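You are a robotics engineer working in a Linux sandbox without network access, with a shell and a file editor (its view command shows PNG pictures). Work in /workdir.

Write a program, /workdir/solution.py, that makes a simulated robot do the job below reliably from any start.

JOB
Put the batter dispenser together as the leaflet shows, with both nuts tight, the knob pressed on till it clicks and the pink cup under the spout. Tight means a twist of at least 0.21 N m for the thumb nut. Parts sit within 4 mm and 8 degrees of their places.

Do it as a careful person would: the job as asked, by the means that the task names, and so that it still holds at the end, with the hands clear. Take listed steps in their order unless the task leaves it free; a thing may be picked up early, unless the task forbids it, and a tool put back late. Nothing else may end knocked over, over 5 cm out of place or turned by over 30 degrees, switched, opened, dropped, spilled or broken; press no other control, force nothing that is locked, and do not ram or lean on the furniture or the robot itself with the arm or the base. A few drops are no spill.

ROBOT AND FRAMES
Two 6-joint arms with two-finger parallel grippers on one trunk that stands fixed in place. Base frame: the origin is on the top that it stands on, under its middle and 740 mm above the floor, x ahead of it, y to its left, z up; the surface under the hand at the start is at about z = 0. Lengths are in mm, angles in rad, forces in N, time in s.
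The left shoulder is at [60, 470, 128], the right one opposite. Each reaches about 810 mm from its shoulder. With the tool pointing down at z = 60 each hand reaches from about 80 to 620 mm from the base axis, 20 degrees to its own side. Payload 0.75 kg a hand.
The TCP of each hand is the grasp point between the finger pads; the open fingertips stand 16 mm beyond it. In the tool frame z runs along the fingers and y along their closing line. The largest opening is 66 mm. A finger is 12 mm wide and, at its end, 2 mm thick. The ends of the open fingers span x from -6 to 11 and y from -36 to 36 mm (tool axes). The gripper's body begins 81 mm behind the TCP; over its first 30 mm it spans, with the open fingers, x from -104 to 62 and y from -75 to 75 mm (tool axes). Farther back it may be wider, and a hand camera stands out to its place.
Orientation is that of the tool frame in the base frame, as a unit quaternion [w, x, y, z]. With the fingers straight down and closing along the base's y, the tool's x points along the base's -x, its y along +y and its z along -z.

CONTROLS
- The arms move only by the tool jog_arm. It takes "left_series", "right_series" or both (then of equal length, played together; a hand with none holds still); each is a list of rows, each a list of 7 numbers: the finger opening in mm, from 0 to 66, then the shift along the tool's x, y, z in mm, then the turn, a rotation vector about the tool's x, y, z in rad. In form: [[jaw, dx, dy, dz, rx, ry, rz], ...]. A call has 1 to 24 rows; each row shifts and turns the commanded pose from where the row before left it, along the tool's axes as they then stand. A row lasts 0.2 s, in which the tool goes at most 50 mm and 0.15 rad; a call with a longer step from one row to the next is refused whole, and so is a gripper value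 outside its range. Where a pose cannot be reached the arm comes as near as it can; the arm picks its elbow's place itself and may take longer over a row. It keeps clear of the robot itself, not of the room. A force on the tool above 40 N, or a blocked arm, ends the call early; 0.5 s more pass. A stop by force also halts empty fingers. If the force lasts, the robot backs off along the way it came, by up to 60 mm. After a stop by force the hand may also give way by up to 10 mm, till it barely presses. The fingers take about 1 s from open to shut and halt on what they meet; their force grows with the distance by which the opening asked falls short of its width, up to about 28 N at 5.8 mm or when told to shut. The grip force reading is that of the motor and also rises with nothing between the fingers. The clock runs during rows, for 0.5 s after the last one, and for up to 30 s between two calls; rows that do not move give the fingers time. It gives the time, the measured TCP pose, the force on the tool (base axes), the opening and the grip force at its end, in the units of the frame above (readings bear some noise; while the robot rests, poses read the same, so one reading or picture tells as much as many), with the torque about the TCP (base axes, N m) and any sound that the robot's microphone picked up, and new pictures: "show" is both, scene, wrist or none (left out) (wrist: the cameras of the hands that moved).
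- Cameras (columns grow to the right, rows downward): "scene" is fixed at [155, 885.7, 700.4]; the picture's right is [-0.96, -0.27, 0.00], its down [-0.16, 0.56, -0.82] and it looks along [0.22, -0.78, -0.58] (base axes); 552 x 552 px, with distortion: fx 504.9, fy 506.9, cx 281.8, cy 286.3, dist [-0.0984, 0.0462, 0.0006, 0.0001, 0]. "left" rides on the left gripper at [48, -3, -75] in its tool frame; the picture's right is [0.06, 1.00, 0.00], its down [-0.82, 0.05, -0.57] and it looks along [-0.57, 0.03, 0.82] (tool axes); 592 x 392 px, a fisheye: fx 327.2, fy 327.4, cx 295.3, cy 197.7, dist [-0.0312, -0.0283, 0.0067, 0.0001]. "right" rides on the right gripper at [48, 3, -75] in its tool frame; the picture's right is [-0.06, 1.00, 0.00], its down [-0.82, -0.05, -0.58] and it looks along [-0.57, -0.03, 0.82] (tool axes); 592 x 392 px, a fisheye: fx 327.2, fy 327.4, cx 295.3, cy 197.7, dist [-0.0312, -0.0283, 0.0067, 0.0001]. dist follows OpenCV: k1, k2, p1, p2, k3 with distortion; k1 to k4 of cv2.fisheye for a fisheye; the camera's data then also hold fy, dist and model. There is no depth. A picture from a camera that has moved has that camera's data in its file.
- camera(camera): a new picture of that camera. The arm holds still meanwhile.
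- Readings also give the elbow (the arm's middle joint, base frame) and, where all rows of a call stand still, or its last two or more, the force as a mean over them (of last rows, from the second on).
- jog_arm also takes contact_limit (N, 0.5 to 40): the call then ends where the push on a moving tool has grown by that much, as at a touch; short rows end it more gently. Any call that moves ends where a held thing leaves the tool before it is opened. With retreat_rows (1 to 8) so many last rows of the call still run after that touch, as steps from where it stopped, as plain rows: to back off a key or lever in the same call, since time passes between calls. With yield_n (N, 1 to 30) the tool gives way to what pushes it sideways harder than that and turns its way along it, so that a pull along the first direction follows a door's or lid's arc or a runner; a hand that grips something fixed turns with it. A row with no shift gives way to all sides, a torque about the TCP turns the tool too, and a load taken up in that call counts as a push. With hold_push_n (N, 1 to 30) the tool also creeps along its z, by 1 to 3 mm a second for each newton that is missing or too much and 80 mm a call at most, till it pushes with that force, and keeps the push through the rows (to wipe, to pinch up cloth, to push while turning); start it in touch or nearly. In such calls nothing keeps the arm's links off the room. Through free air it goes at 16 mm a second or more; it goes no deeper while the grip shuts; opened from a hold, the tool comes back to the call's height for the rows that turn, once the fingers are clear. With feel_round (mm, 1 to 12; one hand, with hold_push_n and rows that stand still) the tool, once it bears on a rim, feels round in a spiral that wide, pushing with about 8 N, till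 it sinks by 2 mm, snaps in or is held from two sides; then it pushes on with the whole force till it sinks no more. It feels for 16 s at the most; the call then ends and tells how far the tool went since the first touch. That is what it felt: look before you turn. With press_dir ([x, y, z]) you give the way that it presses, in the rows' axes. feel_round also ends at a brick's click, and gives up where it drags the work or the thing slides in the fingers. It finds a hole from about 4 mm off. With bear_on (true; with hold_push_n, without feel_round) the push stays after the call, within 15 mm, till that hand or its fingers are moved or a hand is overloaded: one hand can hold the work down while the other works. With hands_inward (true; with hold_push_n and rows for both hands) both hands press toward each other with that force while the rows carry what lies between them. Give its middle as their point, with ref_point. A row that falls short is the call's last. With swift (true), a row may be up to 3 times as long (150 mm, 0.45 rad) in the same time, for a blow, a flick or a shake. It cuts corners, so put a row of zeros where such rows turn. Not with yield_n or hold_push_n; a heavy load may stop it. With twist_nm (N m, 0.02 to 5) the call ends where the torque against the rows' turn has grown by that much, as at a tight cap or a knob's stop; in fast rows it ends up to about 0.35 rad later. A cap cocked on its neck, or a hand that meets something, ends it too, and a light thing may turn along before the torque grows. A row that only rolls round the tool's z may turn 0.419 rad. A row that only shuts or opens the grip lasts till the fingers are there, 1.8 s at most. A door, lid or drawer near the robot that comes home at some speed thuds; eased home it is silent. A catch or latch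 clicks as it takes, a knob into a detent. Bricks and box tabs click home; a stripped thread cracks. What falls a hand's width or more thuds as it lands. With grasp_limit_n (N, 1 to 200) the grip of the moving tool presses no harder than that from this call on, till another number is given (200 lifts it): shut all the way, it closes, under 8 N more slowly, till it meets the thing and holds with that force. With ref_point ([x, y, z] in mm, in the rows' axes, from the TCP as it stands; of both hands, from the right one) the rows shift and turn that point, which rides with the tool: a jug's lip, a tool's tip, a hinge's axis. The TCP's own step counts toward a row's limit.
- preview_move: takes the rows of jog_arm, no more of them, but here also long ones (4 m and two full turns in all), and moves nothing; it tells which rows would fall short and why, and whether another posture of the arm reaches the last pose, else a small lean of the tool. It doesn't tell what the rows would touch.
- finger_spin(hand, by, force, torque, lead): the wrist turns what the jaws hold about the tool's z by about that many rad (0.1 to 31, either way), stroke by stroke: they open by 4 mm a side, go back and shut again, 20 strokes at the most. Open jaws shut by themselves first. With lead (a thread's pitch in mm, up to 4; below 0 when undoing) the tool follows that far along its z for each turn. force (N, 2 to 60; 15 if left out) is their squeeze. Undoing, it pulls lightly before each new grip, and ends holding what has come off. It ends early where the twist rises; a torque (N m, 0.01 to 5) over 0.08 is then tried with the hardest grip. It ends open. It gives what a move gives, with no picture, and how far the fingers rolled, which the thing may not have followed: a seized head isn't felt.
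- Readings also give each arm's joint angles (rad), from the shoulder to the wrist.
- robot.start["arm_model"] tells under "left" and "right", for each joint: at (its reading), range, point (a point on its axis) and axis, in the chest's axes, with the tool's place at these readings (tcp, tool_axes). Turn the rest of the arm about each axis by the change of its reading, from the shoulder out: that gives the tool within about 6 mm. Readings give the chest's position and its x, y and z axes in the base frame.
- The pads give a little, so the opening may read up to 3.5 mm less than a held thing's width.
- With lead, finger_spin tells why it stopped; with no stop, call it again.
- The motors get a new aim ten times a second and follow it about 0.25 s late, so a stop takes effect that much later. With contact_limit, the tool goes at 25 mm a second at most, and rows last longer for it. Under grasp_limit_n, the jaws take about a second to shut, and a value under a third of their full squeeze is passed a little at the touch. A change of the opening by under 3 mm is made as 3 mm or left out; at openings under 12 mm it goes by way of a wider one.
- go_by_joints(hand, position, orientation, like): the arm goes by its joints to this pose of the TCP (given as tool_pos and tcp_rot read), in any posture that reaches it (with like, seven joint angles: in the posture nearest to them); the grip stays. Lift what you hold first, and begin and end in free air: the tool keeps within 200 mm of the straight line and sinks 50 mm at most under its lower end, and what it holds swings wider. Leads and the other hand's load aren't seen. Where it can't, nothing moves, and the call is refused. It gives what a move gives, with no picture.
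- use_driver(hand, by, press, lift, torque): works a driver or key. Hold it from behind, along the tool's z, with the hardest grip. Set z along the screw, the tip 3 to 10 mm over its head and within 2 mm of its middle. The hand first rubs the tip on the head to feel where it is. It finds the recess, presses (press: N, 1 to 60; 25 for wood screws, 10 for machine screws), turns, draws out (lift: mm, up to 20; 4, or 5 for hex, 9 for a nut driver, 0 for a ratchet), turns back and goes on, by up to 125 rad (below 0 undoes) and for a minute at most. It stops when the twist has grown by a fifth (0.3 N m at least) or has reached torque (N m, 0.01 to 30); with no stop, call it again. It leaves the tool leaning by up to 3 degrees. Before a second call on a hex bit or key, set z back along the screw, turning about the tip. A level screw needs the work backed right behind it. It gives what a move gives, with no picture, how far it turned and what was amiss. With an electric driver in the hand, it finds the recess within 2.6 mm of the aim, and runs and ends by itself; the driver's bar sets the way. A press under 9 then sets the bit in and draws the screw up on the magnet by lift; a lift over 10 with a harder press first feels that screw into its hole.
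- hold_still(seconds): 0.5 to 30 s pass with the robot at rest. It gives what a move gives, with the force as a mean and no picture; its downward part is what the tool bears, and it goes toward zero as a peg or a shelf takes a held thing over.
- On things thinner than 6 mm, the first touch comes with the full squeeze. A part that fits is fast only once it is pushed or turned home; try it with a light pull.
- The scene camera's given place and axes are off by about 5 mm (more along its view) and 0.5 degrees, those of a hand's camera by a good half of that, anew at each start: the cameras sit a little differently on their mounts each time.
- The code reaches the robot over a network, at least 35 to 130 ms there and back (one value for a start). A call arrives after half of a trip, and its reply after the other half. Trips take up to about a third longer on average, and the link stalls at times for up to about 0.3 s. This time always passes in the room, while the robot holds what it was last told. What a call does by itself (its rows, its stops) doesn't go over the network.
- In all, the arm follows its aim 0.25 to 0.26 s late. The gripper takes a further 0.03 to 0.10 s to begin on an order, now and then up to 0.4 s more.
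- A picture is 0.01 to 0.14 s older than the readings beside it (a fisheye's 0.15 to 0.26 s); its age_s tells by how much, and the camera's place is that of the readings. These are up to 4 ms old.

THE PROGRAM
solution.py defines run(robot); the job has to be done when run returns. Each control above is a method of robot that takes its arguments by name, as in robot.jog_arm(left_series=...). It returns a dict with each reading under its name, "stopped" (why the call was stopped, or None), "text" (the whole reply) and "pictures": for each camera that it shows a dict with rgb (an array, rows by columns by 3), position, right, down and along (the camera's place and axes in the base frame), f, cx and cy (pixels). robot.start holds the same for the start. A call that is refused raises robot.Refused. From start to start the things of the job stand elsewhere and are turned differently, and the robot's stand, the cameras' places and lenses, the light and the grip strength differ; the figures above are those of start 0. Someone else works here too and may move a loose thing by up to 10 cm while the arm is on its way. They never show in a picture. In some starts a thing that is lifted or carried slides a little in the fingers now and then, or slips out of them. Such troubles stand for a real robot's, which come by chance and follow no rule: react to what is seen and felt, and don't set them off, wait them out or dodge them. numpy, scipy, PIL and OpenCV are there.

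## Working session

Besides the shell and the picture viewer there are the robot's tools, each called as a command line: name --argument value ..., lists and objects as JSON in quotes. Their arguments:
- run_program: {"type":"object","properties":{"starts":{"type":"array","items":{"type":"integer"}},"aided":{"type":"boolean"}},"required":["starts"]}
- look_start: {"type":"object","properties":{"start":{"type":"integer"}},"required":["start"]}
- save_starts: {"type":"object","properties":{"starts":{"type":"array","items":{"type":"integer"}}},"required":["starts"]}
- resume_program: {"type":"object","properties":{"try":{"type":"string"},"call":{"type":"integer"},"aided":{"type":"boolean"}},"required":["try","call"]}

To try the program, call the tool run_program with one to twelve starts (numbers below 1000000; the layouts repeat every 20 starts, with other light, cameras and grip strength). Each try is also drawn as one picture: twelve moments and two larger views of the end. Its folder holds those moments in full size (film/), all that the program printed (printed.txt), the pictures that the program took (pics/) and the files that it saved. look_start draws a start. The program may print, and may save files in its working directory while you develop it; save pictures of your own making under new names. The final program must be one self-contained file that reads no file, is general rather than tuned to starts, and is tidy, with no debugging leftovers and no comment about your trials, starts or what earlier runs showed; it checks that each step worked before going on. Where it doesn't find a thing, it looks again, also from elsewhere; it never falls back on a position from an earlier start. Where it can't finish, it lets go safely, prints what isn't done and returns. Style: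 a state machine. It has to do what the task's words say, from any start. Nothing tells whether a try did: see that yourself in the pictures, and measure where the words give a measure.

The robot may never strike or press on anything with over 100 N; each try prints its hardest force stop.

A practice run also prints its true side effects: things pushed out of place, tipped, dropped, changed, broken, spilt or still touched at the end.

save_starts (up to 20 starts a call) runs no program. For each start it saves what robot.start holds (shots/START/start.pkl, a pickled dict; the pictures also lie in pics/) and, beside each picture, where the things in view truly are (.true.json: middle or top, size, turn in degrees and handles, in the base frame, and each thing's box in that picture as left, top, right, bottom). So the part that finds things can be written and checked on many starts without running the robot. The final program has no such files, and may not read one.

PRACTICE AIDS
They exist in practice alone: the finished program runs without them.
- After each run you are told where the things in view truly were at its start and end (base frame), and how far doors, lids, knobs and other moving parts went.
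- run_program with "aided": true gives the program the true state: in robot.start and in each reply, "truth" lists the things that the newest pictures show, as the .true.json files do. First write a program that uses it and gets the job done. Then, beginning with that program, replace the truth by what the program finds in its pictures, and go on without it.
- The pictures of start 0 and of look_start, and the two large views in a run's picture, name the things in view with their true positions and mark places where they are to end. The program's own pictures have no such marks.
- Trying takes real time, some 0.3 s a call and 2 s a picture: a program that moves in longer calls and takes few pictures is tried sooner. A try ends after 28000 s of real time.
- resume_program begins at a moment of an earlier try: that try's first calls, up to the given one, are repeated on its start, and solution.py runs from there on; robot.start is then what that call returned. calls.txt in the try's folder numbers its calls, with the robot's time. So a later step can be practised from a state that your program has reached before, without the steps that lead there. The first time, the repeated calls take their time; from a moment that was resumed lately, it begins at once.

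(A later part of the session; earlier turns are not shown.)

```bash
cd /workdir; cat src/78_finder.py
```

```text
# ----------------------------------------------------------------------------- finding

# The outline of the bare part of the table, in the board's frame.
TABLE = np.array([(-425, -440, 0), (375, -440, 0), (375, 590, 0), (-425, 590, 0), (-425, -440, 0)])


def table_grid(step):
    xs, ys = np.arange(-116, 760, step), np.arange(-560, 560, step)
    return np.stack(np.meshgrid(xs, ys, [0.0], indexing="ij"), -1)[:, :, 0]


def colour_share(masks, colour, points):
    """In what share of the views, each within its mask, a point has the colour; near views count for more."""
    hits, total = np.zeros(points.shape[:-1]), np.zeros(points.shape[:-1])
    for view, mask in masks.items():
        pixels = view.project(points)
        weight = sample(mask, pixels) * (250 / norm(points - view.eye).clip(250)) ** 2
        hits += weight * sample(view.tints[colour], pixels) / 255
        total += weight
    return hits / (total + 0.15)


def attitudes(part):
    """The rotations in which a part is looked for."""
    if part.name == "leaflet":
        return [turn(Z * yaw * DEG) @ turn(Y * LEAFLET_LEAN) for yaw in range(-30, 31, 5)]
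    if part.name in ("stand", "yoke"):
        return [turn(Z * yaw * DEG) for yaw in range(0, 180, 5)]
    tilts = dict(funnel=(0, 66, 75, 180), rod=(0, 84, 96), spring=(0, 90), lid=(0, 17, 150, 180)).get(part.name, (0, 22, 48, 75, 100, 135, 180))
    return [turn(Z * heading) @ turn(Y * tilt * DEG) for tilt in tilts
            for heading in np.linspace(0, 2 * np.pi, 1 + int((14 + part.reach / 4) * np.sin(tilt * DEG)), endpoint=False)]


def all_attitudes(part):
    """Rotations all round, as far as they differ for the part."""
    flat = part.name == "yoke"
    return [turn(Z * heading) @ turn(Y * tilt) @ turn(Z * spin) for tilt in np.arange(0, 91 if flat else 181, 15) * DEG
            for heading in np.linspace(0, 2 * np.pi, 1 + int(24 * np.sin(tilt)), endpoint=False) for spin in np.arange(0, 180 if flat else 1, 15) * DEG]


class Finder:
    """Finds parts by their colour, then by their outline, in several views at once."""

    def __init__(self, world, board):
        self.world, self.board, self.dice = world, board, np.random.default_rng(0)

    def find_board(self, views):
        """Finds the board as wood on green, and calibrates the arms on it."""
        grid, masks, options = table_grid(8), {view: view.free for view in views}, []
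        wood = (colour_share(masks, "wood", grid) - colour_share(masks, "green", grid)).astype(np.float32)
        offsets = np.stack(np.meshgrid(*[np.arange(-480, 481, 8)] * 2, [0], indexing="ij"), -1)[:, :, 0]
        for yaw in np.arange(-45, 46, 2) * DEG:
            beyond = (abs(offsets @ turn(Z * yaw))[..., :2] - BOARD_HALF).max(-1)
            merit = cv2.filter2D(wood, -1, -np.sign(beyond) * (abs(beyond) < 48), borderType=cv2.BORDER_CONSTANT)
            options.append((merit.max(), pose(grid.reshape(-1, 3)[merit.argmax()], turn(Z * yaw))))
        saved = self.world.snapshot()
        self.world.put(self.board, max(options, key=lambda option: option[0])[1], spread(15, 0.2, 0.0005, 0.04))
        self.world.fit(views, [self.board], (24, 16, 10, 6, 4, 3, 2, 1.5, 1))
        log("   board", describe(self.board.frame), self.world.support(views, self.board))
        if self.world.support(views, self.board)[0] < SEEN:
            self.world.lose(self.board)
            self.world.restore(saved, views)
        return self.board.frame is not None

    def floor(self, points):
        """The height of what a thing at these points would lie on."""
        height = BOARD_TOP * (abs(local(self.board.frame, points)[..., :2]) < BOARD_HALF).all(-1)
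        for part in self.world.parts:
            if part.name == "stand":
                on_plate = (abs(local(part.frame, points)[..., :2]) < PLATE_HALF).all(-1)
                height = np.where(on_plate, part.frame[2, 3] + PLATE_TOP, height)
        return height

    def sunk(self, part):
        """How deep a small part would lie in its floor."""
        skin = place(part.frame, part.skin)
        return (self.floor(skin).min() - skin[:, 2].min()) * (part.name in SMALL)

    def unexplained(self, view, colour):
        """The mask of a view without the known things that might have this colour."""
        mask, clouds = view.free.copy(), list(FIXTURES)
        for part in self.world.parts:
            if colour in ("steel", "glint", "black", "pale") or COLOURS.get(part.name) in (colour, "pink") or part.name == "leaflet":
                flat = part is self.board or (part.name == "stand" and colour != "steel")
                clouds += [place(part.pose_at(view.joints), solid.skin(8)) for solid in part.solids[flat:]]
        for cloud in clouds:
            cloud = cloud[local(view.pose, cloud)[:, 2] > 0]
            if len(cloud) > 2:
                cv2.fillConvexPoly(mask, cv2.convexHull(view.project(cloud).round().astype(np.int32)), 0)
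        return cv2.erode(mask, np.ones((7, 7), np.uint8))

    def table_mask(self, view):
        outline = place(self.board.frame, np.linspace(TABLE[:-1], TABLE[1:], 20, axis=1).reshape(-1, 3))
        return cv2.fillPoly(np.zeros_like(view.free), [view.project(outline).round().astype(np.int32)], 1)

    def spots(self, views, part, count):
        """Places on the table that have the part's colour and that nothing known explains."""
        step = np.clip(part.reach / 8, 3, 8)
        grid = table_grid(step)
        heights = dict(leaflet=(50,), stand=(22,), funnel=(45, 100), rod=(8, PLUG), spring=(7, 14)).get(part.name, (part.middle[2],))
        masks, merit = {view: self.unexplained(view, COLOURS[part.name]) * self.table_mask(view) for view in views}, 0
        open_table = (norm(grid) > 75) & (np.hypot((grid[..., 0] - 60).clip(0), abs(grid[..., 1]) - 470) > 125)
        for height in heights:
            share = colour_share(masks, COLOURS[part.name], grid + Z * (self.floor(grid)[..., None] + height)) * open_table
            blur = min(part.reach, 100 if part.name != "rod" else 12) / 3 / step
            merit = np.maximum(merit, cv2.GaussianBlur(share, (0, 0), blur) - 0.5 * cv2.GaussianBlur(share, (0, 0), 3 * blur))
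        peaks = (merit == cv2.dilate(merit, np.ones((7, 7), np.uint8))) & (merit > max(0.04, 0.3 * merit.max()))
        return sorted(zip(merit[peaks], grid[peaks]), key=lambda peak: -peak[0])[:count]

    def merits(self, views, part, frame, motions, blur, covers=()):
        """How well the part's outline matches, to about blur mm, after each of some small motions (4 x 4) of the frame."""
        edges, total = 0, 1e-6
        for view in views:
            points, tangents = part.outline(frame, view.eye, max(part.reach / 12, 3) / 300)
            for cover in covers:
                shown = ~cover.hides(cover.frame, points, view.eye)
                points, tangents, total = points[shown], tangents[shown], total + 0.3 * np.sum(~shown)
            if len(points) > 8:
                zoom = max(np.round(800 / norm(view.eye - points.mean(0))) / 2, 1)
                pixels = view.project(points @ motions[:, :3, :3].transpose(0, 2, 1) + motions[:, None, :3, 3])
                edges += view.agreement(pixels, view.normals(points, tangents)[1], blur * zoom, part.glints()).sum(1) * zoom ** 0.5
                total += 0.7 * sample(view.free, pixels).sum(1) + 0.3 * len(points)
        return edges / total + np.zeros(len(motions))

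    def scatter(self, pivot, doubt, count):
        """Random small motions along and about the axes of a pivot; the first one is none."""
        steps = self.dice.normal(0, doubt, (count, 6)) * (np.arange(count) > 0)[:, None]
        motions = np.tile(np.eye(4), (count, 1, 1))
        motions[:, :3, :3], motions[:, :3, 3] = Rotation.from_rotvec(steps[:, 3:]).as_matrix(), steps[:, :3]
        return pivot @ motions @ inverse(pivot)

    def polish(self, views, part, frame, doubt, covers=()):
        """Climbs to the nearest pose that matches well: (merit, frame)."""
        for blur, share in ((3, 1.0), (2, 0.6), (1.5, 0.4), (1, 0.25), (1, 0.15)):
            motions = self.scatter(pose(place(frame, part.middle)), share * doubt, 120)
            merits = self.merits(views, part, frame, motions, blur, covers)
            frame = motions[merits.argmax()] @ frame
        return merits.max(), frame

    def find_coils(self, view, part, tilt):
        """Finds the wire of a held spring, whose many edges would mislead a plain fit; returns its support."""
        tool, options, fits = part.holder.tool(view.joints[part.holder]), [], []
        for phase in np.arange(12) * np.pi / 6:
            part.held_solids, frame = coil_solids(phase), tool @ part.frame
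            for share, count in ((1, 1500), (0.2, 300)):
                motions = self.scatter(tool @ pose(part.centre()), share * np.array([2.5, 0.2, 2.5, 0.005, tilt, 0.005]), count)
                merits = self.merits([view], part, frame, motions, 0.12)
                frame = motions[merits.argmax()] @ frame
            options.append((merits.max(), part.held_solids, inverse(tool) @ frame))
        for _, solids, frame in sorted(options, key=lambda option: -option[0])[:6]:
            saved, part.held_solids = self.world.snapshot(), solids
            self.world.put(part, frame, spread(2, 2, 0.03, 0.03), part.holder)
            self.world.fit([view], [part], (2, 1.5, 1, 1))
            fits.append((self.world.support([view], part)[0], self.world.snapshot()))
            self.world.restore(saved, [view])
        log("   coils", np.array([fit[0] for fit in fits]) * 100)
        support, snapshot = max(fits, key=lambda fit: fit[0])
        self.world.restore(snapshot, [view])
        return support

    def poses_at(self, views, part, spot):
        """The likeliest poses of a part that lies near a spot, and no lower than that: (merit, frame) each."""
        centre = np.r_[spot[:2], max(self.floor(spot), spot[2]) + min(part.middle[2], 50)]
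        views = [view for view in views if sample(view.free, view.project(centre[None]))[0] > 0] or views
        views = sorted(views, key=lambda view: norm(view.eye - centre))[:5]
        reach = dict(leaflet=160, funnel=40, rod=90, stand=75, yoke=40).get(part.name, 8)
        steps = np.linspace(-reach, reach, int(np.sqrt(reach) * 1.1) * 2 + 1)
        motions = np.array([pose((x, y, 0)) for x in steps for y in steps])
        found = []
        for rotation in attitudes(part):
            frame = pose(spot - rotation @ part.middle, rotation)
            skin = place(frame, part.skin)
            frame[2, 3] += (self.floor(skin).clip(spot[2]) - skin[:, 2]).max()
            for rise in dict(yoke=(0, 12), stand=(0, -6)).get(part.name, (0,)):
                merits = self.merits(views, part, shifted(frame, rise * Z), motions, 3 if reach > 8 else 1.5)
                found.append((merits.max() + 0.03 * (abs(rotation[2, 2]) > 0.99), shifted(motions[merits.argmax()] @ frame, rise * Z)))
        doubt = spread(steps[1] - steps[0], 3, 0, 0) + np.r_[0, 0, 0, np.full(3, min(5 / part.reach, 0.2))]
        found = sorted(found, key=lambda option: -option[0])
        best_of_each_tilt = np.unique([round(frame[2, 2], 2) for _, frame in found], return_index=True)[1]
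        polished = [self.polish(views, part, found[rank][1], doubt) for rank in sorted({0, 1, 2, 3, *best_of_each_tilt})]
        return sorted(polished, key=lambda option: -option[0])[:4] + [option for option in found[:8] if abs(option[1][2, 2]) > 0.99][:1]

    def choose(self, views, part, guesses, searches=()):
        """Enters the part at the best of some (bonus, frame) guesses, doubting those that hide most of it; returns its support, 0 if none fits."""
        fits, tilt = [], min(4 / part.reach, 0.15)
        for bonus, frame in guesses:
            saved = self.world.snapshot()
            self.world.put(part, frame, spread(3, 3, tilt, tilt))
            self.world.fit(views, [part], (2.5, 2, 1.5, 1, 1), searches)
            support, count = self.world.support(views, part)
            log("     ", part.name, "bonus %.2f support %.2f" % (bonus, support), count, place(part.frame, part.middle), "tilt %.0f" % (lean(part.frame) / DEG))
            if support > SEEN and count > 20:
                support -= 0.04 * np.clip(self.sunk(part) - 2, 0, 8)
                fits.append((support + bonus, support, count, self.world.snapshot()))
            self.world.restore(saved, views)
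            self.world.lose(part)
        if not fits:
            return 0.0
        most = max(fit[2] for fit in fits)
        _, support, _, snapshot = max(fits, key=lambda fit: fit[0] * min(2 * fit[2] / most, 1) ** 0.5)
        self.world.restore(snapshot, views)
        return support

    def find(self, views, part):
        """Enters the part where the views of the whole table show it; tells whether they do."""
        self.world.lose(part)
        found = []
        for tint, spot in self.spots(views, part, 3):
            if tint ** 2 * 0.3 > max([score for score, _ in found], default=0):
                found += [(merit * tint ** 2 / 2, frame) for merit, frame in self.poses_at(views, part, spot)]
        return self.choose(views, part, [guess for guess in sorted(found, key=lambda guess: -guess[0])[:5] if guess[0] > 0.015]) > 0

    def poses_about(self, views, part, anchor):
        """The likeliest poses of a part, in whatever attitude, that have its mark near an anchor: (merit, frame) each."""
        views = [view for view in views if sample(view.free, view.project(anchor[None]))[0] > 0]
        views = sorted(views, key=lambda view: norm(view.eye - anchor))[:5]
        stride, tilt, found = np.clip(part.reach / 10, 3, 10), min(8 / part.reach, 0.2), []
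        motions = np.array([pose(stride * np.array(shift)) for shift in itertools.product(range(-2, 3), repeat=3)])
        covers = [other for other in self.world.parts if other.name == "funnel"]
        for rotation in all_attitudes(part):
            frame = pose(anchor - rotation @ part.mark, rotation)
            merits = self.merits(views, part, frame, motions, 3, covers)
            found.append((merits.max(), motions[merits.argmax()] @ frame))
        found = sorted(found, key=lambda option: -option[0])[:6]
        return [self.polish(views, part, frame, spread(stride, stride, tilt, tilt), covers) for _, frame in found]

    def find_propped(self, views, part, seat):
        """Enters a part that has fallen onto or against the dispenser, at its colour or near its seat; tells whether it is there."""
        colour, steps, size = COLOURS[part.name], np.arange(-200, 201, 8.0), 12 if part.name == "rod" else part.reach
        grid = np.stack(np.meshgrid(seat[0, 3] + steps, seat[1, 3] + steps, np.arange(16, 280, 8.0), indexing="ij"), -1)
        share = gaussian_filter(colour_share({view: self.unexplained(view, colour) for view in views}, colour, grid), size / 24)
        anchors = grid.reshape(-1, 3)[share.argmax()], place(seat, part.mark) + 20 * Z
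        guesses = [(0, frame) for anchor in anchors for _, frame in self.poses_about(views, part, anchor)]
        if self.choose(views, part, guesses, (8, 4)) < PROPPED_SEEN:
            self.world.lose(part)
        return part.frame is not None

    def refind(self, views, part):
        """Enters the part anew from close views of the place where it was; tells whether they show it."""
        before, saved = part.frame, self.world.snapshot()
        if self.choose(views, part, [(0, before)], (10, 4)) < CLEARLY_SEEN:
            self.world.restore(saved, views)
            guesses = self.poses_at(views, part, part.centre() * [1, 1, 0])
            if part.reach > 40 and 10 * DEG < lean(before) < 170 * DEG:
                guesses += self.poses_about(views, part, place(before, part.mark))
            self.choose(views, part, [(0, frame) for _, frame in guesses] + [(0, before)], (4,))
        return part.frame is not None
```

```bash
cd /workdir; cat src/90_job.py
```

```text
# -------------------------------------------------------------------------------- the job

# A part meets its guide with its foot at mouth, and ends with it at seat on its base. It has to be
# lined up to within play; once it is less than caught above its seat, the guide keeps it on its way.
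Step = collections.namedtuple("Step", "label name guide mouth base seat play caught")
STEPS = (
    Step("the cup in the ring", "cup", "stand", (0, 0, 34), "stand", (0, 0, 26), 0.7, 4),
    Step("the yoke on the posts", "yoke", "stand", (0, 0, STUD_TOP), "stand", (0, 0, POST_TOP), 0.5, 18),
    Step("the first nut tight", "nut", "stand", (POST_SPAN, 0, STUD_TOP), "stand", (POST_SPAN, 0, 168), 0.6, 10),
    Step("the second nut tight", "nut", "stand", (-POST_SPAN, 0, STUD_TOP), "stand", (-POST_SPAN, 0, 168), 0.6, 10),
    Step("the funnel in the yoke", "funnel", "yoke", (0, 0, 12), "yoke", (0, 0, YOKE_THICKNESS - FLANGE), 4, 22),
    Step("the rod in the funnel", "rod", "funnel", (0, 0, FUNNEL_TOP), "funnel", (0, 0, 0.5), 2.5, 20),
    Step("the spring over the rod", "spring", "rod", (0, 0, ROD_TOP), "rod", (0, 0, COLLAR_TOP), 0.8, 70),
    Step("the lid on the funnel", "lid", "rod", (0, 0, ROD_TOP), "funnel", (0, 0, FUNNEL_TOP - LID_SKIRT), 0.6, 12),
    Step("the knob pressed on", "knob", "rod", (0, 0, ROD_TOP), "rod", (0, 0, ROD_TOP - 10), 0.6, 6),
)
RELEASE_HEIGHT, FUNNEL_SHOULDER = dict(nut=7.0, spring=22.0), 17.0
# At what height, or else at what push, the lowering of a part ends. Yoke and spring would turn in the pads under a firm push.
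LOWERING = dict(nut=(-2.5, 12), knob=(-2.5, 12), yoke=(9, 4), spring=(1, 5))
THREAD_PITCH, LIGHT_GRIP, TIGHT, TWIST_AIM, PAD_MIDDLE = 1.25, 8, 0.21, 0.38, 2.0
SEARCH_ORDER = ("stand", "leaflet", "lid", "yoke", "funnel", "cup", "knob", "rod", "nut", "nut", "spring")
WORKPLACE, PATIENCE = np.array([300.0, 0, 0]), 10


class Job(Worker):
    """The state machine: each state is a method that returns the next state."""

    def __init__(self, robot):
        super().__init__(robot)
        self.stock = [Part(name) for name in SEARCH_ORDER]
        self.named = {part.name: part for part in self.stock}
        self.stand, self.mounted = self.named["stand"], {}
        self.step = self.part = self.plan = self.rest = self.origin = self.taken_from = self.passage = None
        self.counts, self.eyes, self.stand_ready, self.at_guide = collections.Counter(), [], False, False
        self.idle_twists, self.tightness = {hand: [0.05] for hand in self.rig.hands}, dict.fromkeys(STEPS[2:4], 0.0)
        self.nut_bears, self.clicks_before, self.first_end = False, 0, np.zeros(3)

    def advance(self, state):
        self.planner.effort = 0
        try:
            return state()
        except Exception as trouble:
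            print("Trouble in %s: %s" % (state.__name__, trouble))
            log("TROUBLE", trouble, "" if isinstance(trouble, Trouble) else "BUG " + __import__("traceback").format_exc())
            if state == self.give_up:
                return self.report
            return self.recover if self.count("troubles") <= PATIENCE else self.give_up

    def count(self, what):
        """Counts one more of something within the present step."""
        self.counts[what, len(self.mounted)] += 1
        return self.counts[what, len(self.mounted)]

    def mouth(self):
        guide, seat = self.named[self.step.guide].frame, self.seat()
        return pose(place(guide, self.step.mouth), swing(seat[:3, 2], guide[:3, 2]) @ seat[:3, :3])

    def seat(self, step=None):
        step = step or self.step
        return self.named[step.base].frame @ pose(step.seat)

    def built(self):
        return [self.stand] + list(self.mounted.values())

    def mates(self):
        names = (self.step.guide, self.step.base) + ("yoke",) * (self.step.name in ("nut", "rod")) + ("lid",) * (self.step.name == "knob")
        return [self.named[name] for name in dict.fromkeys(names)]

    def seating(self, step, part):
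        """How far a part lies beside and above its seat, and how far it leans."""
        off = inverse(self.seat(step)) @ part.pose_at(self.rig.postures())
        askew = abs(np.arcsin(off[1, 0])) * POST_SPAN if part.name == "yoke" else 0
        return norm(off[:2, 3]) + askew, off[2, 3], lean(off)

    def seated(self, step, part):
        beside, above, tilt = self.seating(step, part)
        return beside < 3.5 and abs(above) < 3 and tilt < 7 * DEG

    def caught(self):
        beside, above, tilt = self.seating(self.step, self.part)
        return beside < max(4.5, 4 * self.step.play) and -4 < above < self.step.caught and tilt < 10 * DEG

    def put_on_seat(self, step, part, height=0.0):
        self.world.attach(part, self.named[step.base], pose(step.seat + height * Z), spread(0.4, 0.25, 0.002, 0.003))

    def shake_assembly(self, slide):
        """Allows for a slide of the stand, and for the play of the parts on it."""
        self.world.loosen_together(self.built(), spread(slide, 0, 0, slide / 150))
        for part in self.mounted.values():
            self.world.loosen_together([part], spread(0.1, 0.03, 0.005 * (part.name == "rod")))

    # ---- finding things

    def survey(self):
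        """Looks over the table for all that is unknown or no longer in its place."""
        lost = self.board.frame is not None and any(part.frame is None for part in self.stock)
        views = self.look_round(LOOKOUTS + FURTHER_LOOKOUTS * lost, self.count("surveys") - 1)
        if not self.finder.find_board(views):
            raise Trouble("the board is not in sight")
        if self.stand.frame is not None:
            self.first_end = self.stand.frame[:3, 0]
            self.shake_assembly(3)
        if self.stand.frame is None or not self.follow(views, self.built() + [self.board], spread(0, 0, 0), spread(6, 0, 0, 0.05)):
            self.find_assembly(views)
        for part in self.stock:
            if part not in self.built() and (part.frame is None or self.world.support(views, part)[0] < SEEN):
                self.finder.find(views, part)
        if self.part and self.part.frame is None:
            self.finder.find_propped(views, self.part, self.seat())
        for part in self.stock:
            if part.frame is None and part.grip:
                self.seek(views, part)
        return self.next_step

    def find_assembly(self, views):
        """Finds the stand anew, and the mounted parts with it. Its two ends are alike: it is taken to have turned the
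        shorter way, unless the first nut shows otherwise."""
        for part in self.built():
            self.world.lose(part)
        if not self.finder.find(views, self.stand):
            raise Trouble("the stand is not in sight")
        if self.stand.frame[:3, 0] @ self.first_end < 0:
            self.swap_ends()
        self.level(self.stand)
        self.stand_ready = self.stand_ready and bool(self.mounted)
        for _ in range(2):
            for step, part in self.mounted.items():
                self.put_on_seat(step, part)
            self.world.fit(views, self.built())
            if STEPS[2] not in self.mounted or self.world.support(views, self.mounted[STEPS[2]])[0] > 0.35:
                break
            self.swap_ends()

    def swap_ends(self):
        self.world.put(self.stand, self.stand.frame @ self.stand.spins()[1], spread(1, 0.2, 0.001, 0.005))

    def next_step(self):
        self.step = next((step for step in STEPS if step not in self.mounted), None)
        if self.step is None:
            return self.review
        if not self.stand_ready:
            return self.ready_stand
        if self.at_guide:
            return self.search_guide
        loose = [part for part in self.stock if part.name == self.step.name and part not in self.mounted.values()]
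        part = min([part for part in loose if part.frame is not None], default=None,
                   key=lambda part: norm(part.centre() - self.mouth()[:3, 3]))
        self.part = part or loose[0]
        if part is None or not self.inspect(part):
            raise Trouble("the %s is not in sight" % self.step.name)
        return self.assess

    def search_guide(self):
        """Looks whether a part that was lost sight of at its guide has stayed there. A nut that is seen elsewhere may be the other one."""
        part, views, guesses = self.part, [], [(0, shifted(self.seat(), height * Z)) for height in range(0, 21, 4)]
        if part.frame is not None and not self.caught():
            views = self.close_looks(part)
            if views and self.finder.refind(views, part):
                guesses.append((-1 * (part.name == "nut"), part.frame))
        self.put_on_seat(self.step, part, 3)
        views += self.close_looks(part)
        self.shake_assembly(2)
        self.world.fit(views, self.mates(), searches=(5,))
        guesses += [(-0.1, frame) for _, frame in self.finder.poses_at(views, part, self.seat()[:3, 3])]
        if not self.finder.choose(views, part, guesses, (4,)):
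            raise Trouble("the %s is not in sight" % part.name)
        self.at_guide = self.seating(self.step, part)[0] < 15 and self.seating(self.step, part)[1] > -15
        return self.assess if self.at_guide else self.next_step

    def assess(self):
        if self.step.name == "nut" and self.caught():
            return self.return_to_nut
        if self.seated(self.step, self.part) and (self.step.name != "knob" or self.rig.clicks > self.clicks_before):
            return self.step_done
        return self.choose_grasp

    # ---- the stand

    def stand_in_reach(self):
        return out_of_reach(self.rig, self.stand.frame) < 3

    def stand_has_strayed(self):
        """Tells, a few times in each step, that the stand has been pushed out of reach and has to be readied again."""
        self.stand_ready = self.stand_in_reach() or self.count("strays") > 3
        return not self.stand_ready

    def ready_stand(self):
        """Sees to it that the stand is level, with all feet on the board, and within reach of both hands."""
        if not self.mounted and not self.inspect(self.stand):
            raise Trouble("the stand is not where it was")
        log("stand", describe(self.stand.frame), "reach %.0f" % out_of_reach(self.rig, self.stand.frame))
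        frame = self.stand.frame
        fine = self.stand_in_reach() and lean(frame) < 2 * DEG and insets(self.board, frame).min() > 0
        passage = None if fine or self.count("stand plans") > 9 else stand_passage(self.planner, self.stand)
        if passage is None:
            self.stand_ready = True
            return self.next_step
        self.passage, holds, in_way = passage
        log("site", describe(self.passage[-1]), len(self.passage), [part.name for part in in_way])
        if in_way:
            self.part = in_way[0]
            return self.clear_site
        self.park(*self.rig.hands)
        self.carry(self.stand, self.passage, holds)
        return self.survey

    def clear_site(self):
        part, planner = self.part, self.planner
        if not self.inspect(part):
            raise Trouble("the %s is not where it was" % part.name)
        keep_off = list(place_each(self.passage, self.stand.skin[::3]))
        found = planner.relay(part, planner.picks(part, part.frame, ANY_PITCH), part.centre(), np.any, keep_off)
        if found is None:
            raise Trouble("there is no way to move the %s" % part.name)
        self.plan, self.rest = found
        return self.pick

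    # ---- fetching a part

    def mounting_plan(self, picks):
        return self.planner.transfer(self.part, picks, self.mouth(), shifted(self.seat(), RELEASE_HEIGHT.get(self.step.name, 0) * Z))

    def direct_plan(self, at):
        plan = self.mounting_plan(self.planner.picks(self.part, at))
        return plan and (plan, None)

    def stand_up_plan(self, at):
        if self.part.name not in SMALL:
            return None
        return self.planner.relay(self.part, self.planner.picks(self.part, at, ANY_PITCH), WORKPLACE, self.direct_plan)

    def lay_down_plan(self, at):
        if self.part.name not in LYING or (self.part.name in SMALL and lean(at) < 50 * DEG):
            return None
        picks = self.planner.picks(self.part, at, ANY_PITCH)
        return self.planner.lay_down(self.part, picks, WORKPLACE, self.stand_up_plan if self.part.name == "nut" else self.direct_plan)

    def choose_grasp(self):
        """Plans to mount the part, or else to set it down where it can be taken better. Repeated troubles make it vary the grasp."""
        part, self.planner.whim = self.part, 0.4 * np.clip(self.counts["troubles", len(self.mounted)] - 1, 0, 3)
        for way in (self.direct_plan, self.stand_up_plan, self.lay_down_plan):
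            found = [(*plan, at) for at in ends(part, part.frame) for plan in [way(at)] if plan]
            if found:
                self.plan, self.rest, at = min(found, key=lambda option: option[0].cost)
                if at is not part.frame:
                    self.world.put(part, at, spread(1, 1, 0.01))
                log("plan", self.plan.hand.name, "%.2f" % self.plan.cost, "pitch %.0f" % (angle_between(self.plan.hold[:3, 2], -Z) / DEG), None if self.rest is None else self.rest[:3, 3])
                return self.pick
            if self.stand_has_strayed():
                return self.ready_stand
        self.world.lose(part)
        raise Trouble("there is no way to take the %s" % part.name)

    def pick(self):
        part, hand = self.part, self.plan.hand
        part.grip, self.origin, self.taken_from = self.plan.grip, part.frame, part.frame @ self.plan.hold
        self.grasp(part, hand, self.plan.hold)
        if part.name == "knob" and self.stand_ready and self.caught():
            self.eyes = [hand]
            return self.press
        self.rise(hand, LIFT)
        self.follow_load(part, [hand])
        return self.approach if self.rest is None else self.put_by

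    def put_by(self):
        self.stand_on_board(self.part, self.rest @ self.plan.spin)
        self.at_guide = False
        if self.count("relays") > 8:
            raise Trouble("the %s does not stay as it is put" % self.part.name)
        return self.next_step

    # ---- putting it in its place

    def watch_load(self, slide=0.7):
        self.shake_assembly(slide)
        views = self.follow_load(self.part, self.eyes, self.mates())
        sights = [self.world.support([view], mate) for mate in self.mates() for view in views]
        if not any(support > SEEN and count > 25 for support, count in sights):
            self.rest = self.origin
            raise Trouble("the stand is not where it was")

    def hover(self, frame, tolerance):
        part = self.part
        self.rig.settle(part.holder, frame @ self.plan.spin @ inverse(part.frame), part.frame[:3, 3], tolerance, 0.02 * tolerance, 10)
        log("   lined up", describe(inverse(frame @ self.plan.spin) @ part.holder.now() @ part.frame))

    def approach(self):
        """Brings the part right over its guide, under the eyes of both hands; each new try aims a little aside."""
        part, hand, tries, self.at_guide = self.part, self.plan.hand, self.count("approaches") - 1, True
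        self.reach(hand, shifted(self.mouth() @ self.plan.spin, HOVER * Z) @ inverse(part.frame))
        eye = self.watch([self.rig.other(hand)], self.mouth()[:3, 3] + 8 * Z, [part] + self.mates(),
                         [place(hand.now(), hand.mount[:3, 3])], radius=max(part.reach, 25))
        self.eyes, aside = [hand] + [eye] * bool(eye), turn(Z * 2.4 * tries) @ X * 1.2 * (tries > 1)
        for height in (7.0, 2.0) if self.step.play < 2 else (5.0,):
            self.watch_load()
            self.hover(shifted(self.mouth(), height * Z + aside), self.step.play * (1 + (height > 6)))
        return self.insert

    def insert(self):
        step, part, hand = self.step, self.part, self.plan.hand
        mouth, end = self.mouth(), shifted(self.seat(), RELEASE_HEIGHT.get(step.name, 0) * Z)
        mouth[:2, 3] = place(hand.now(), part.frame[:3, 3])[:2]
        guided = 0 if step.name == "spring" else step.caught - RELEASE_HEIGHT.get(step.name, 0)
        if step.name == "funnel":
            mouth = shifted(end, (FUNNEL_SHOULDER + 2) * Z)
            self.rig.glide(hand, shifted(mouth, 6 * Z) @ self.plan.spin @ inverse(part.frame), 10)
            self.watch_load()
            self.hover(shifted(self.seat(), (FUNNEL_SHOULDER + 3) * Z), 0.5)
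        self.lower(part, mouth @ self.plan.spin, end @ self.plan.spin, guided, *LOWERING.get(step.name, (1,)))
        if step.name in ("nut", "lid", "knob") and self.seating(step, part)[1] > self.mouth()[2, 3] - self.seat()[2, 3] - 3:
            self.rig.push(hand, 5, 6, feel_round=3)
            if step.name == "lid":
                self.lower(part, self.mouth() @ self.plan.spin, end @ self.plan.spin, guided, 1)
        self.watch_load(2)
        log("   seating", np.array(self.seating(step, part)) / [1, 1, DEG])
        if not self.caught():
            raise Trouble("the %s does not go on" % part.name)
        return {"nut": self.start_nut, "knob": self.press}.get(step.name, self.release)

    def release(self):
        self.let_go(self.plan.hand, release_gape(self.part.grip))
        return self.check

    def seen_on_seat(self, views, step, part, others):
        self.put_on_seat(step, part)
        self.world.loosen_together([part], spread(0, 0, 0.02 * (part.name == "rod")))
        seen = self.follow(views, [part] + others, spread(0.5, 0.3, 0.003, 0.003), spread(4, 5, 0.1, 0.05))
        log("check", part.name, round(seen, 2), np.array(self.seating(step, part)) / [1, 1, DEG])
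        return seen and self.seated(step, part)

    def check(self):
        """Makes sure that the part has ended on its seat."""
        step, part, views = self.step, self.part, self.look(self.eyes)
        self.shake_assembly(1.5)
        truth_line(self, part.name, "stand")
        if not self.seen_on_seat(views, step, part, self.mates()):
            raise Trouble("the %s is not seen on its seat" % part.name)
        return self.step_done

    def step_done(self):
        self.mounted[self.step], self.clicks_before, self.at_guide = self.part, self.rig.clicks, False
        if self.part.name != "rod":
            self.put_on_seat(self.step, self.part)
        return self.next_step

    # ---- the nuts

    def start_nut(self):
        """Frees the room for the first stroke, which is made with the nut held fast and bearing on its stud."""
        hand = self.plan.hand
        self.park(self.rig.other(hand))
        self.eyes, self.nut_bears, self.tightness[self.step], at = [hand], False, 0.0, hand.now() @ self.part.frame
        self.lower(self.part, shifted(at, 10 * Z), at, 10, -6)
        self.put_on_seat(self.step, self.part, RELEASE_HEIGHT["nut"])
        return self.stroke

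    def return_to_nut(self):
        """Takes up a nut that is on its stud already."""
        picks = self.planner.picks(self.part, self.part.frame)
        if not picks and self.stand_has_strayed():
            return self.ready_stand
        if not picks:
            raise Trouble("there is no way to take the nut")
        self.plan, hand, self.at_guide = picks[0], picks[0].hand, True
        self.park(self.rig.other(hand))
        self.close_in(self.part, hand, self.plan.hold)
        self.eyes, self.nut_bears, self.tightness[self.step] = [hand], False, 0.0
        return self.regrip

    def roll_room(self, hand, sense):
        """How far the hand can roll round the nut in this sense."""
        space, step = self.planner.space(hand, release_gape(self.part.grip), [self.part]), -np.eye(6)[5] * hand.side * sense
        least = min(space.gap(hand.joints) - 0.5, 0)
        return next(angle for angle in np.arange(0, 7, 0.1) for joints in [hand.joints + (angle + 0.1) * step]
                    if joints[5] * step[5] > 2.85 or space.gap(joints) < (least if angle < 0.5 else 0))

    def nut_height(self):
        return max(self.seating(self.step, self.part)[1], 0)

    def twist(self, hand):
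        """The twist on the nut: the reading, less what the wrist needs to turn freely."""
        return hand.twist - max(np.median(self.idle_twists[hand]), 0.03)

    def stroke(self):
        """Runs the nut down with a grip so light that it slips when the nut bears; then the twist rises, or the hand rolls aside."""
        hand, height = self.plan.hand, self.nut_height()
        room = self.roll_room(hand, 1)
        while room > 0.05 and not self.nut_bears:
            angle, before = min(room, max((height - 2) / THREAD_PITCH * 2 * np.pi, 0.7 if height > 1 else 0.35)), hand.now()
            self.rig.roll(hand, angle)
            room, height = room - angle, height - THREAD_PITCH * angle / (2 * np.pi)
            self.put_on_seat(self.step, self.part, max(height, 0))
            log("   stroke %.2f twist %.2f height %.1f" % (angle, hand.twist, height), hand.force, (hand.now() - before)[:3, 3], local(hand.now(), self.seat()[:3, 3]), hand.opening)
            if height > 1.5:
                self.idle_twists[hand].append(hand.twist)
            else:
                self.nut_bears = self.twist(hand) > 0.08 or norm((hand.now() - before)[:2, 3]) > 2 or height < -0.6
        return self.regrip

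    def nut_hold(self):
        """The tool's pose round the nut on its stud, at the roll that it has now."""
        axis, now = self.seat(), self.plan.hand.now()
        return pose(place(axis, (self.nut_height() + 22) * Z), swing(now[:3, 2], -axis[:3, 2]) @ now[:3, :3])

    def regrip(self):
        """Opens, rolls back and centres the fingers on the nut again."""
        part, hand, rig = self.part, self.plan.hand, self.rig
        if self.count("regrips") % 24 == 0:
            raise Trouble("the nut does not run down")
        rig.set_jaws([hand], release_gape(part.grip))
        if norm((hand.now() - self.nut_hold())[:3, 3]) > 3.5:
            rig.settle(hand, shifted(self.nut_hold(), 2 * Z), 10 * Z, 2, 0.06, 4)
        room, views = self.roll_room(hand, -1), []
        for _ in range(2):
            rig.roll(hand, -room / 2)
            views.append(rig.picture(hand))
        height = self.nut_height()
        self.shake_assembly(2)
        self.world.loosen(hand, 8 * hand.UNREST)
        self.put_on_seat(self.step, part, height)
        if not self.follow(views, self.mates() + [part], spread(0, 0, 0)) or self.world.support(views, part)[0] < 0.35:
            raise Trouble("the nut is not seen on its stud")
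        log("   nut", describe(inverse(self.seat()) @ part.frame), "hand", describe(inverse(self.nut_hold()) @ hand.now()), "stand", self.stand.frame[:3, 3])
        rig.settle(hand, self.nut_hold() @ pose(-PAD_MIDDLE * X * self.nut_bears), 10 * Z, 0.6)
        rig.relax(hand)
        rig.set_jaws([hand], 0, part.grip.force if self.nut_bears else LIGHT_GRIP)
        if not self.grips(hand, part):
            raise Trouble("the fingers missed the nut")
        return self.tighten if self.nut_bears else self.stroke

    def tighten(self):
        """Turns on with the full grip, in small steps, till the twist stays high. The grip is renewed once the fingers stray.
        The aim lies well over what is asked, because of the wrist's friction; it is lowered where the fingers keep slipping."""
        hand, step, twists, start = self.plan.hand, self.step, [0.1], self.plan.hand.now()
        room = self.roll_room(hand, 1)
        while room > 0.15 and len(twists) < 30 and norm((hand.now() - start)[:2, 3]) < 3.5 and self.tightness[step] < TWIST_AIM:
            angle = 0.04 if twists[-1] > 0.08 else 0.12
            self.rig.roll(hand, angle)
            room -= angle
            twists.append(self.twist(hand))
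            self.tightness[step] = max(self.tightness[step], np.mean(twists[-3:]))
            log("     twist %.2f" % twists[-1], hand.force, local(hand.now(), self.seat()[:3, 3]), hand.opening)
        log("   twists", np.round(100 * np.array(twists)))
        slips = self.count("firm grips") - 1 if self.tightness[step] > TIGHT else 0
        self.nut_bears = np.mean(twists[-3:]) > 0.08 or self.tightness[step] > TIGHT
        return self.release if self.tightness[step] >= max(TWIST_AIM - 0.04 * slips, 1.25 * TIGHT) else self.regrip

    # ---- the knob

    def press(self):
        for force in (18, 24, 30, 30):
            if self.rig.clicks == self.clicks_before:
                self.rig.push(self.plan.hand, force, 24)
                log("   press", force, self.rig.clicks, np.array(self.seating(self.step, self.part)))
        if self.rig.clicks == self.clicks_before:
            raise Trouble("the knob does not click")
        return self.release

    # ---- trouble, and the end

    def recover(self):
        """Frees the hands, or gets a part that is still held ready for another try."""
        for hand in self.rig.hands:
            part = self.load(hand)
            if part and not self.grips(hand, part):
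                self.world.lose(part)
            elif part and not (self.stand_ready and part.name in ("nut", "knob") and self.caught()):
                self.rise(hand, self.depth_in_guide(part) + 25)
                return self.try_again if self.refind_load(part) and self.rest is None else self.put_down
            if hand.jaw < WIDEST or self.planner.space(hand, WIDEST).gap(hand.joints) < 15:
                self.let_go(hand, hand.jaw or hand.last_gape)
        return self.survey

    def depth_in_guide(self, part):
        """How far a held part has to be drawn up till its foot is out of its guide."""
        foot = local(self.mouth(), place(part.holder.now(), part.frame[:3, 3]))
        return max(-foot[2], 0) * (self.at_guide and norm(foot[:2]) < 45)

    def as_held(self):
        return [Plan(0, self.part.holder, self.part.grip, inverse(self.part.frame))]

    def try_again(self):
        """Plans anew for the part as it now sits in the fingers; after some tries, or if it sits badly, it is taken afresh."""
        plan = self.count("retries") % 4 and self.mounting_plan(self.as_held())
        if not plan:
            return self.put_down
        self.plan = plan
        return self.approach

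    def put_down(self):
        """Puts a held part back where it came from, or on a free place, or else with the hand where it took it."""
        part, planner, held = self.part, self.planner, self.as_held()
        plan = planner.putting_by(part, held, self.origin)
        plan, rest = (plan, self.origin) if plan else planner.relay(part, held, place(part.holder.now(), 0 * Z), np.any) or (None, None)
        if plan is None:
            plan, rest = held[0], self.taken_from @ part.frame
            rest[2, 3] += max(place(self.origin, part.skin)[:, 2].min() - place(rest, part.skin)[:, 2].min(), 0)
        self.stand_on_board(part, rest @ plan.spin)
        self.at_guide = False
        return self.survey

    def review(self):
        """Looks whether the parts that lie loose in the dispenser are still in place."""
        if self.count("reviews") < 3:
            for step in (STEPS[0], STEPS[7]):
                part = self.mounted[step]
                views = self.close_looks(part)
                self.shake_assembly(1.5)
                if views and not self.seen_on_seat(views, step, part, [self.named[step.base]]):
                    del self.mounted[step]
                    return self.next_step
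        return self.finish

    def give_up(self):
        for hand in self.rig.hands:
            if self.load(hand) and self.grips(hand, self.load(hand)):
                self.put_down()
            elif hand.jaw == 0:
                self.let_go(hand, hand.last_gape)
        return self.finish

    def finish(self):
        self.park(*self.rig.hands)
        return self.report

    def report(self):
        missing = [step.label for step in STEPS if step not in self.mounted]
        print("Twist measured on the nuts: %.2f and %.2f N m." % tuple(self.tightness.values()))
        print("Not done: " + ", ".join(missing) if missing else "The dispenser is put together.")


def run(robot):
    job = Job(robot)
    state = job.survey
    while state:
        state = job.advance(state)
```

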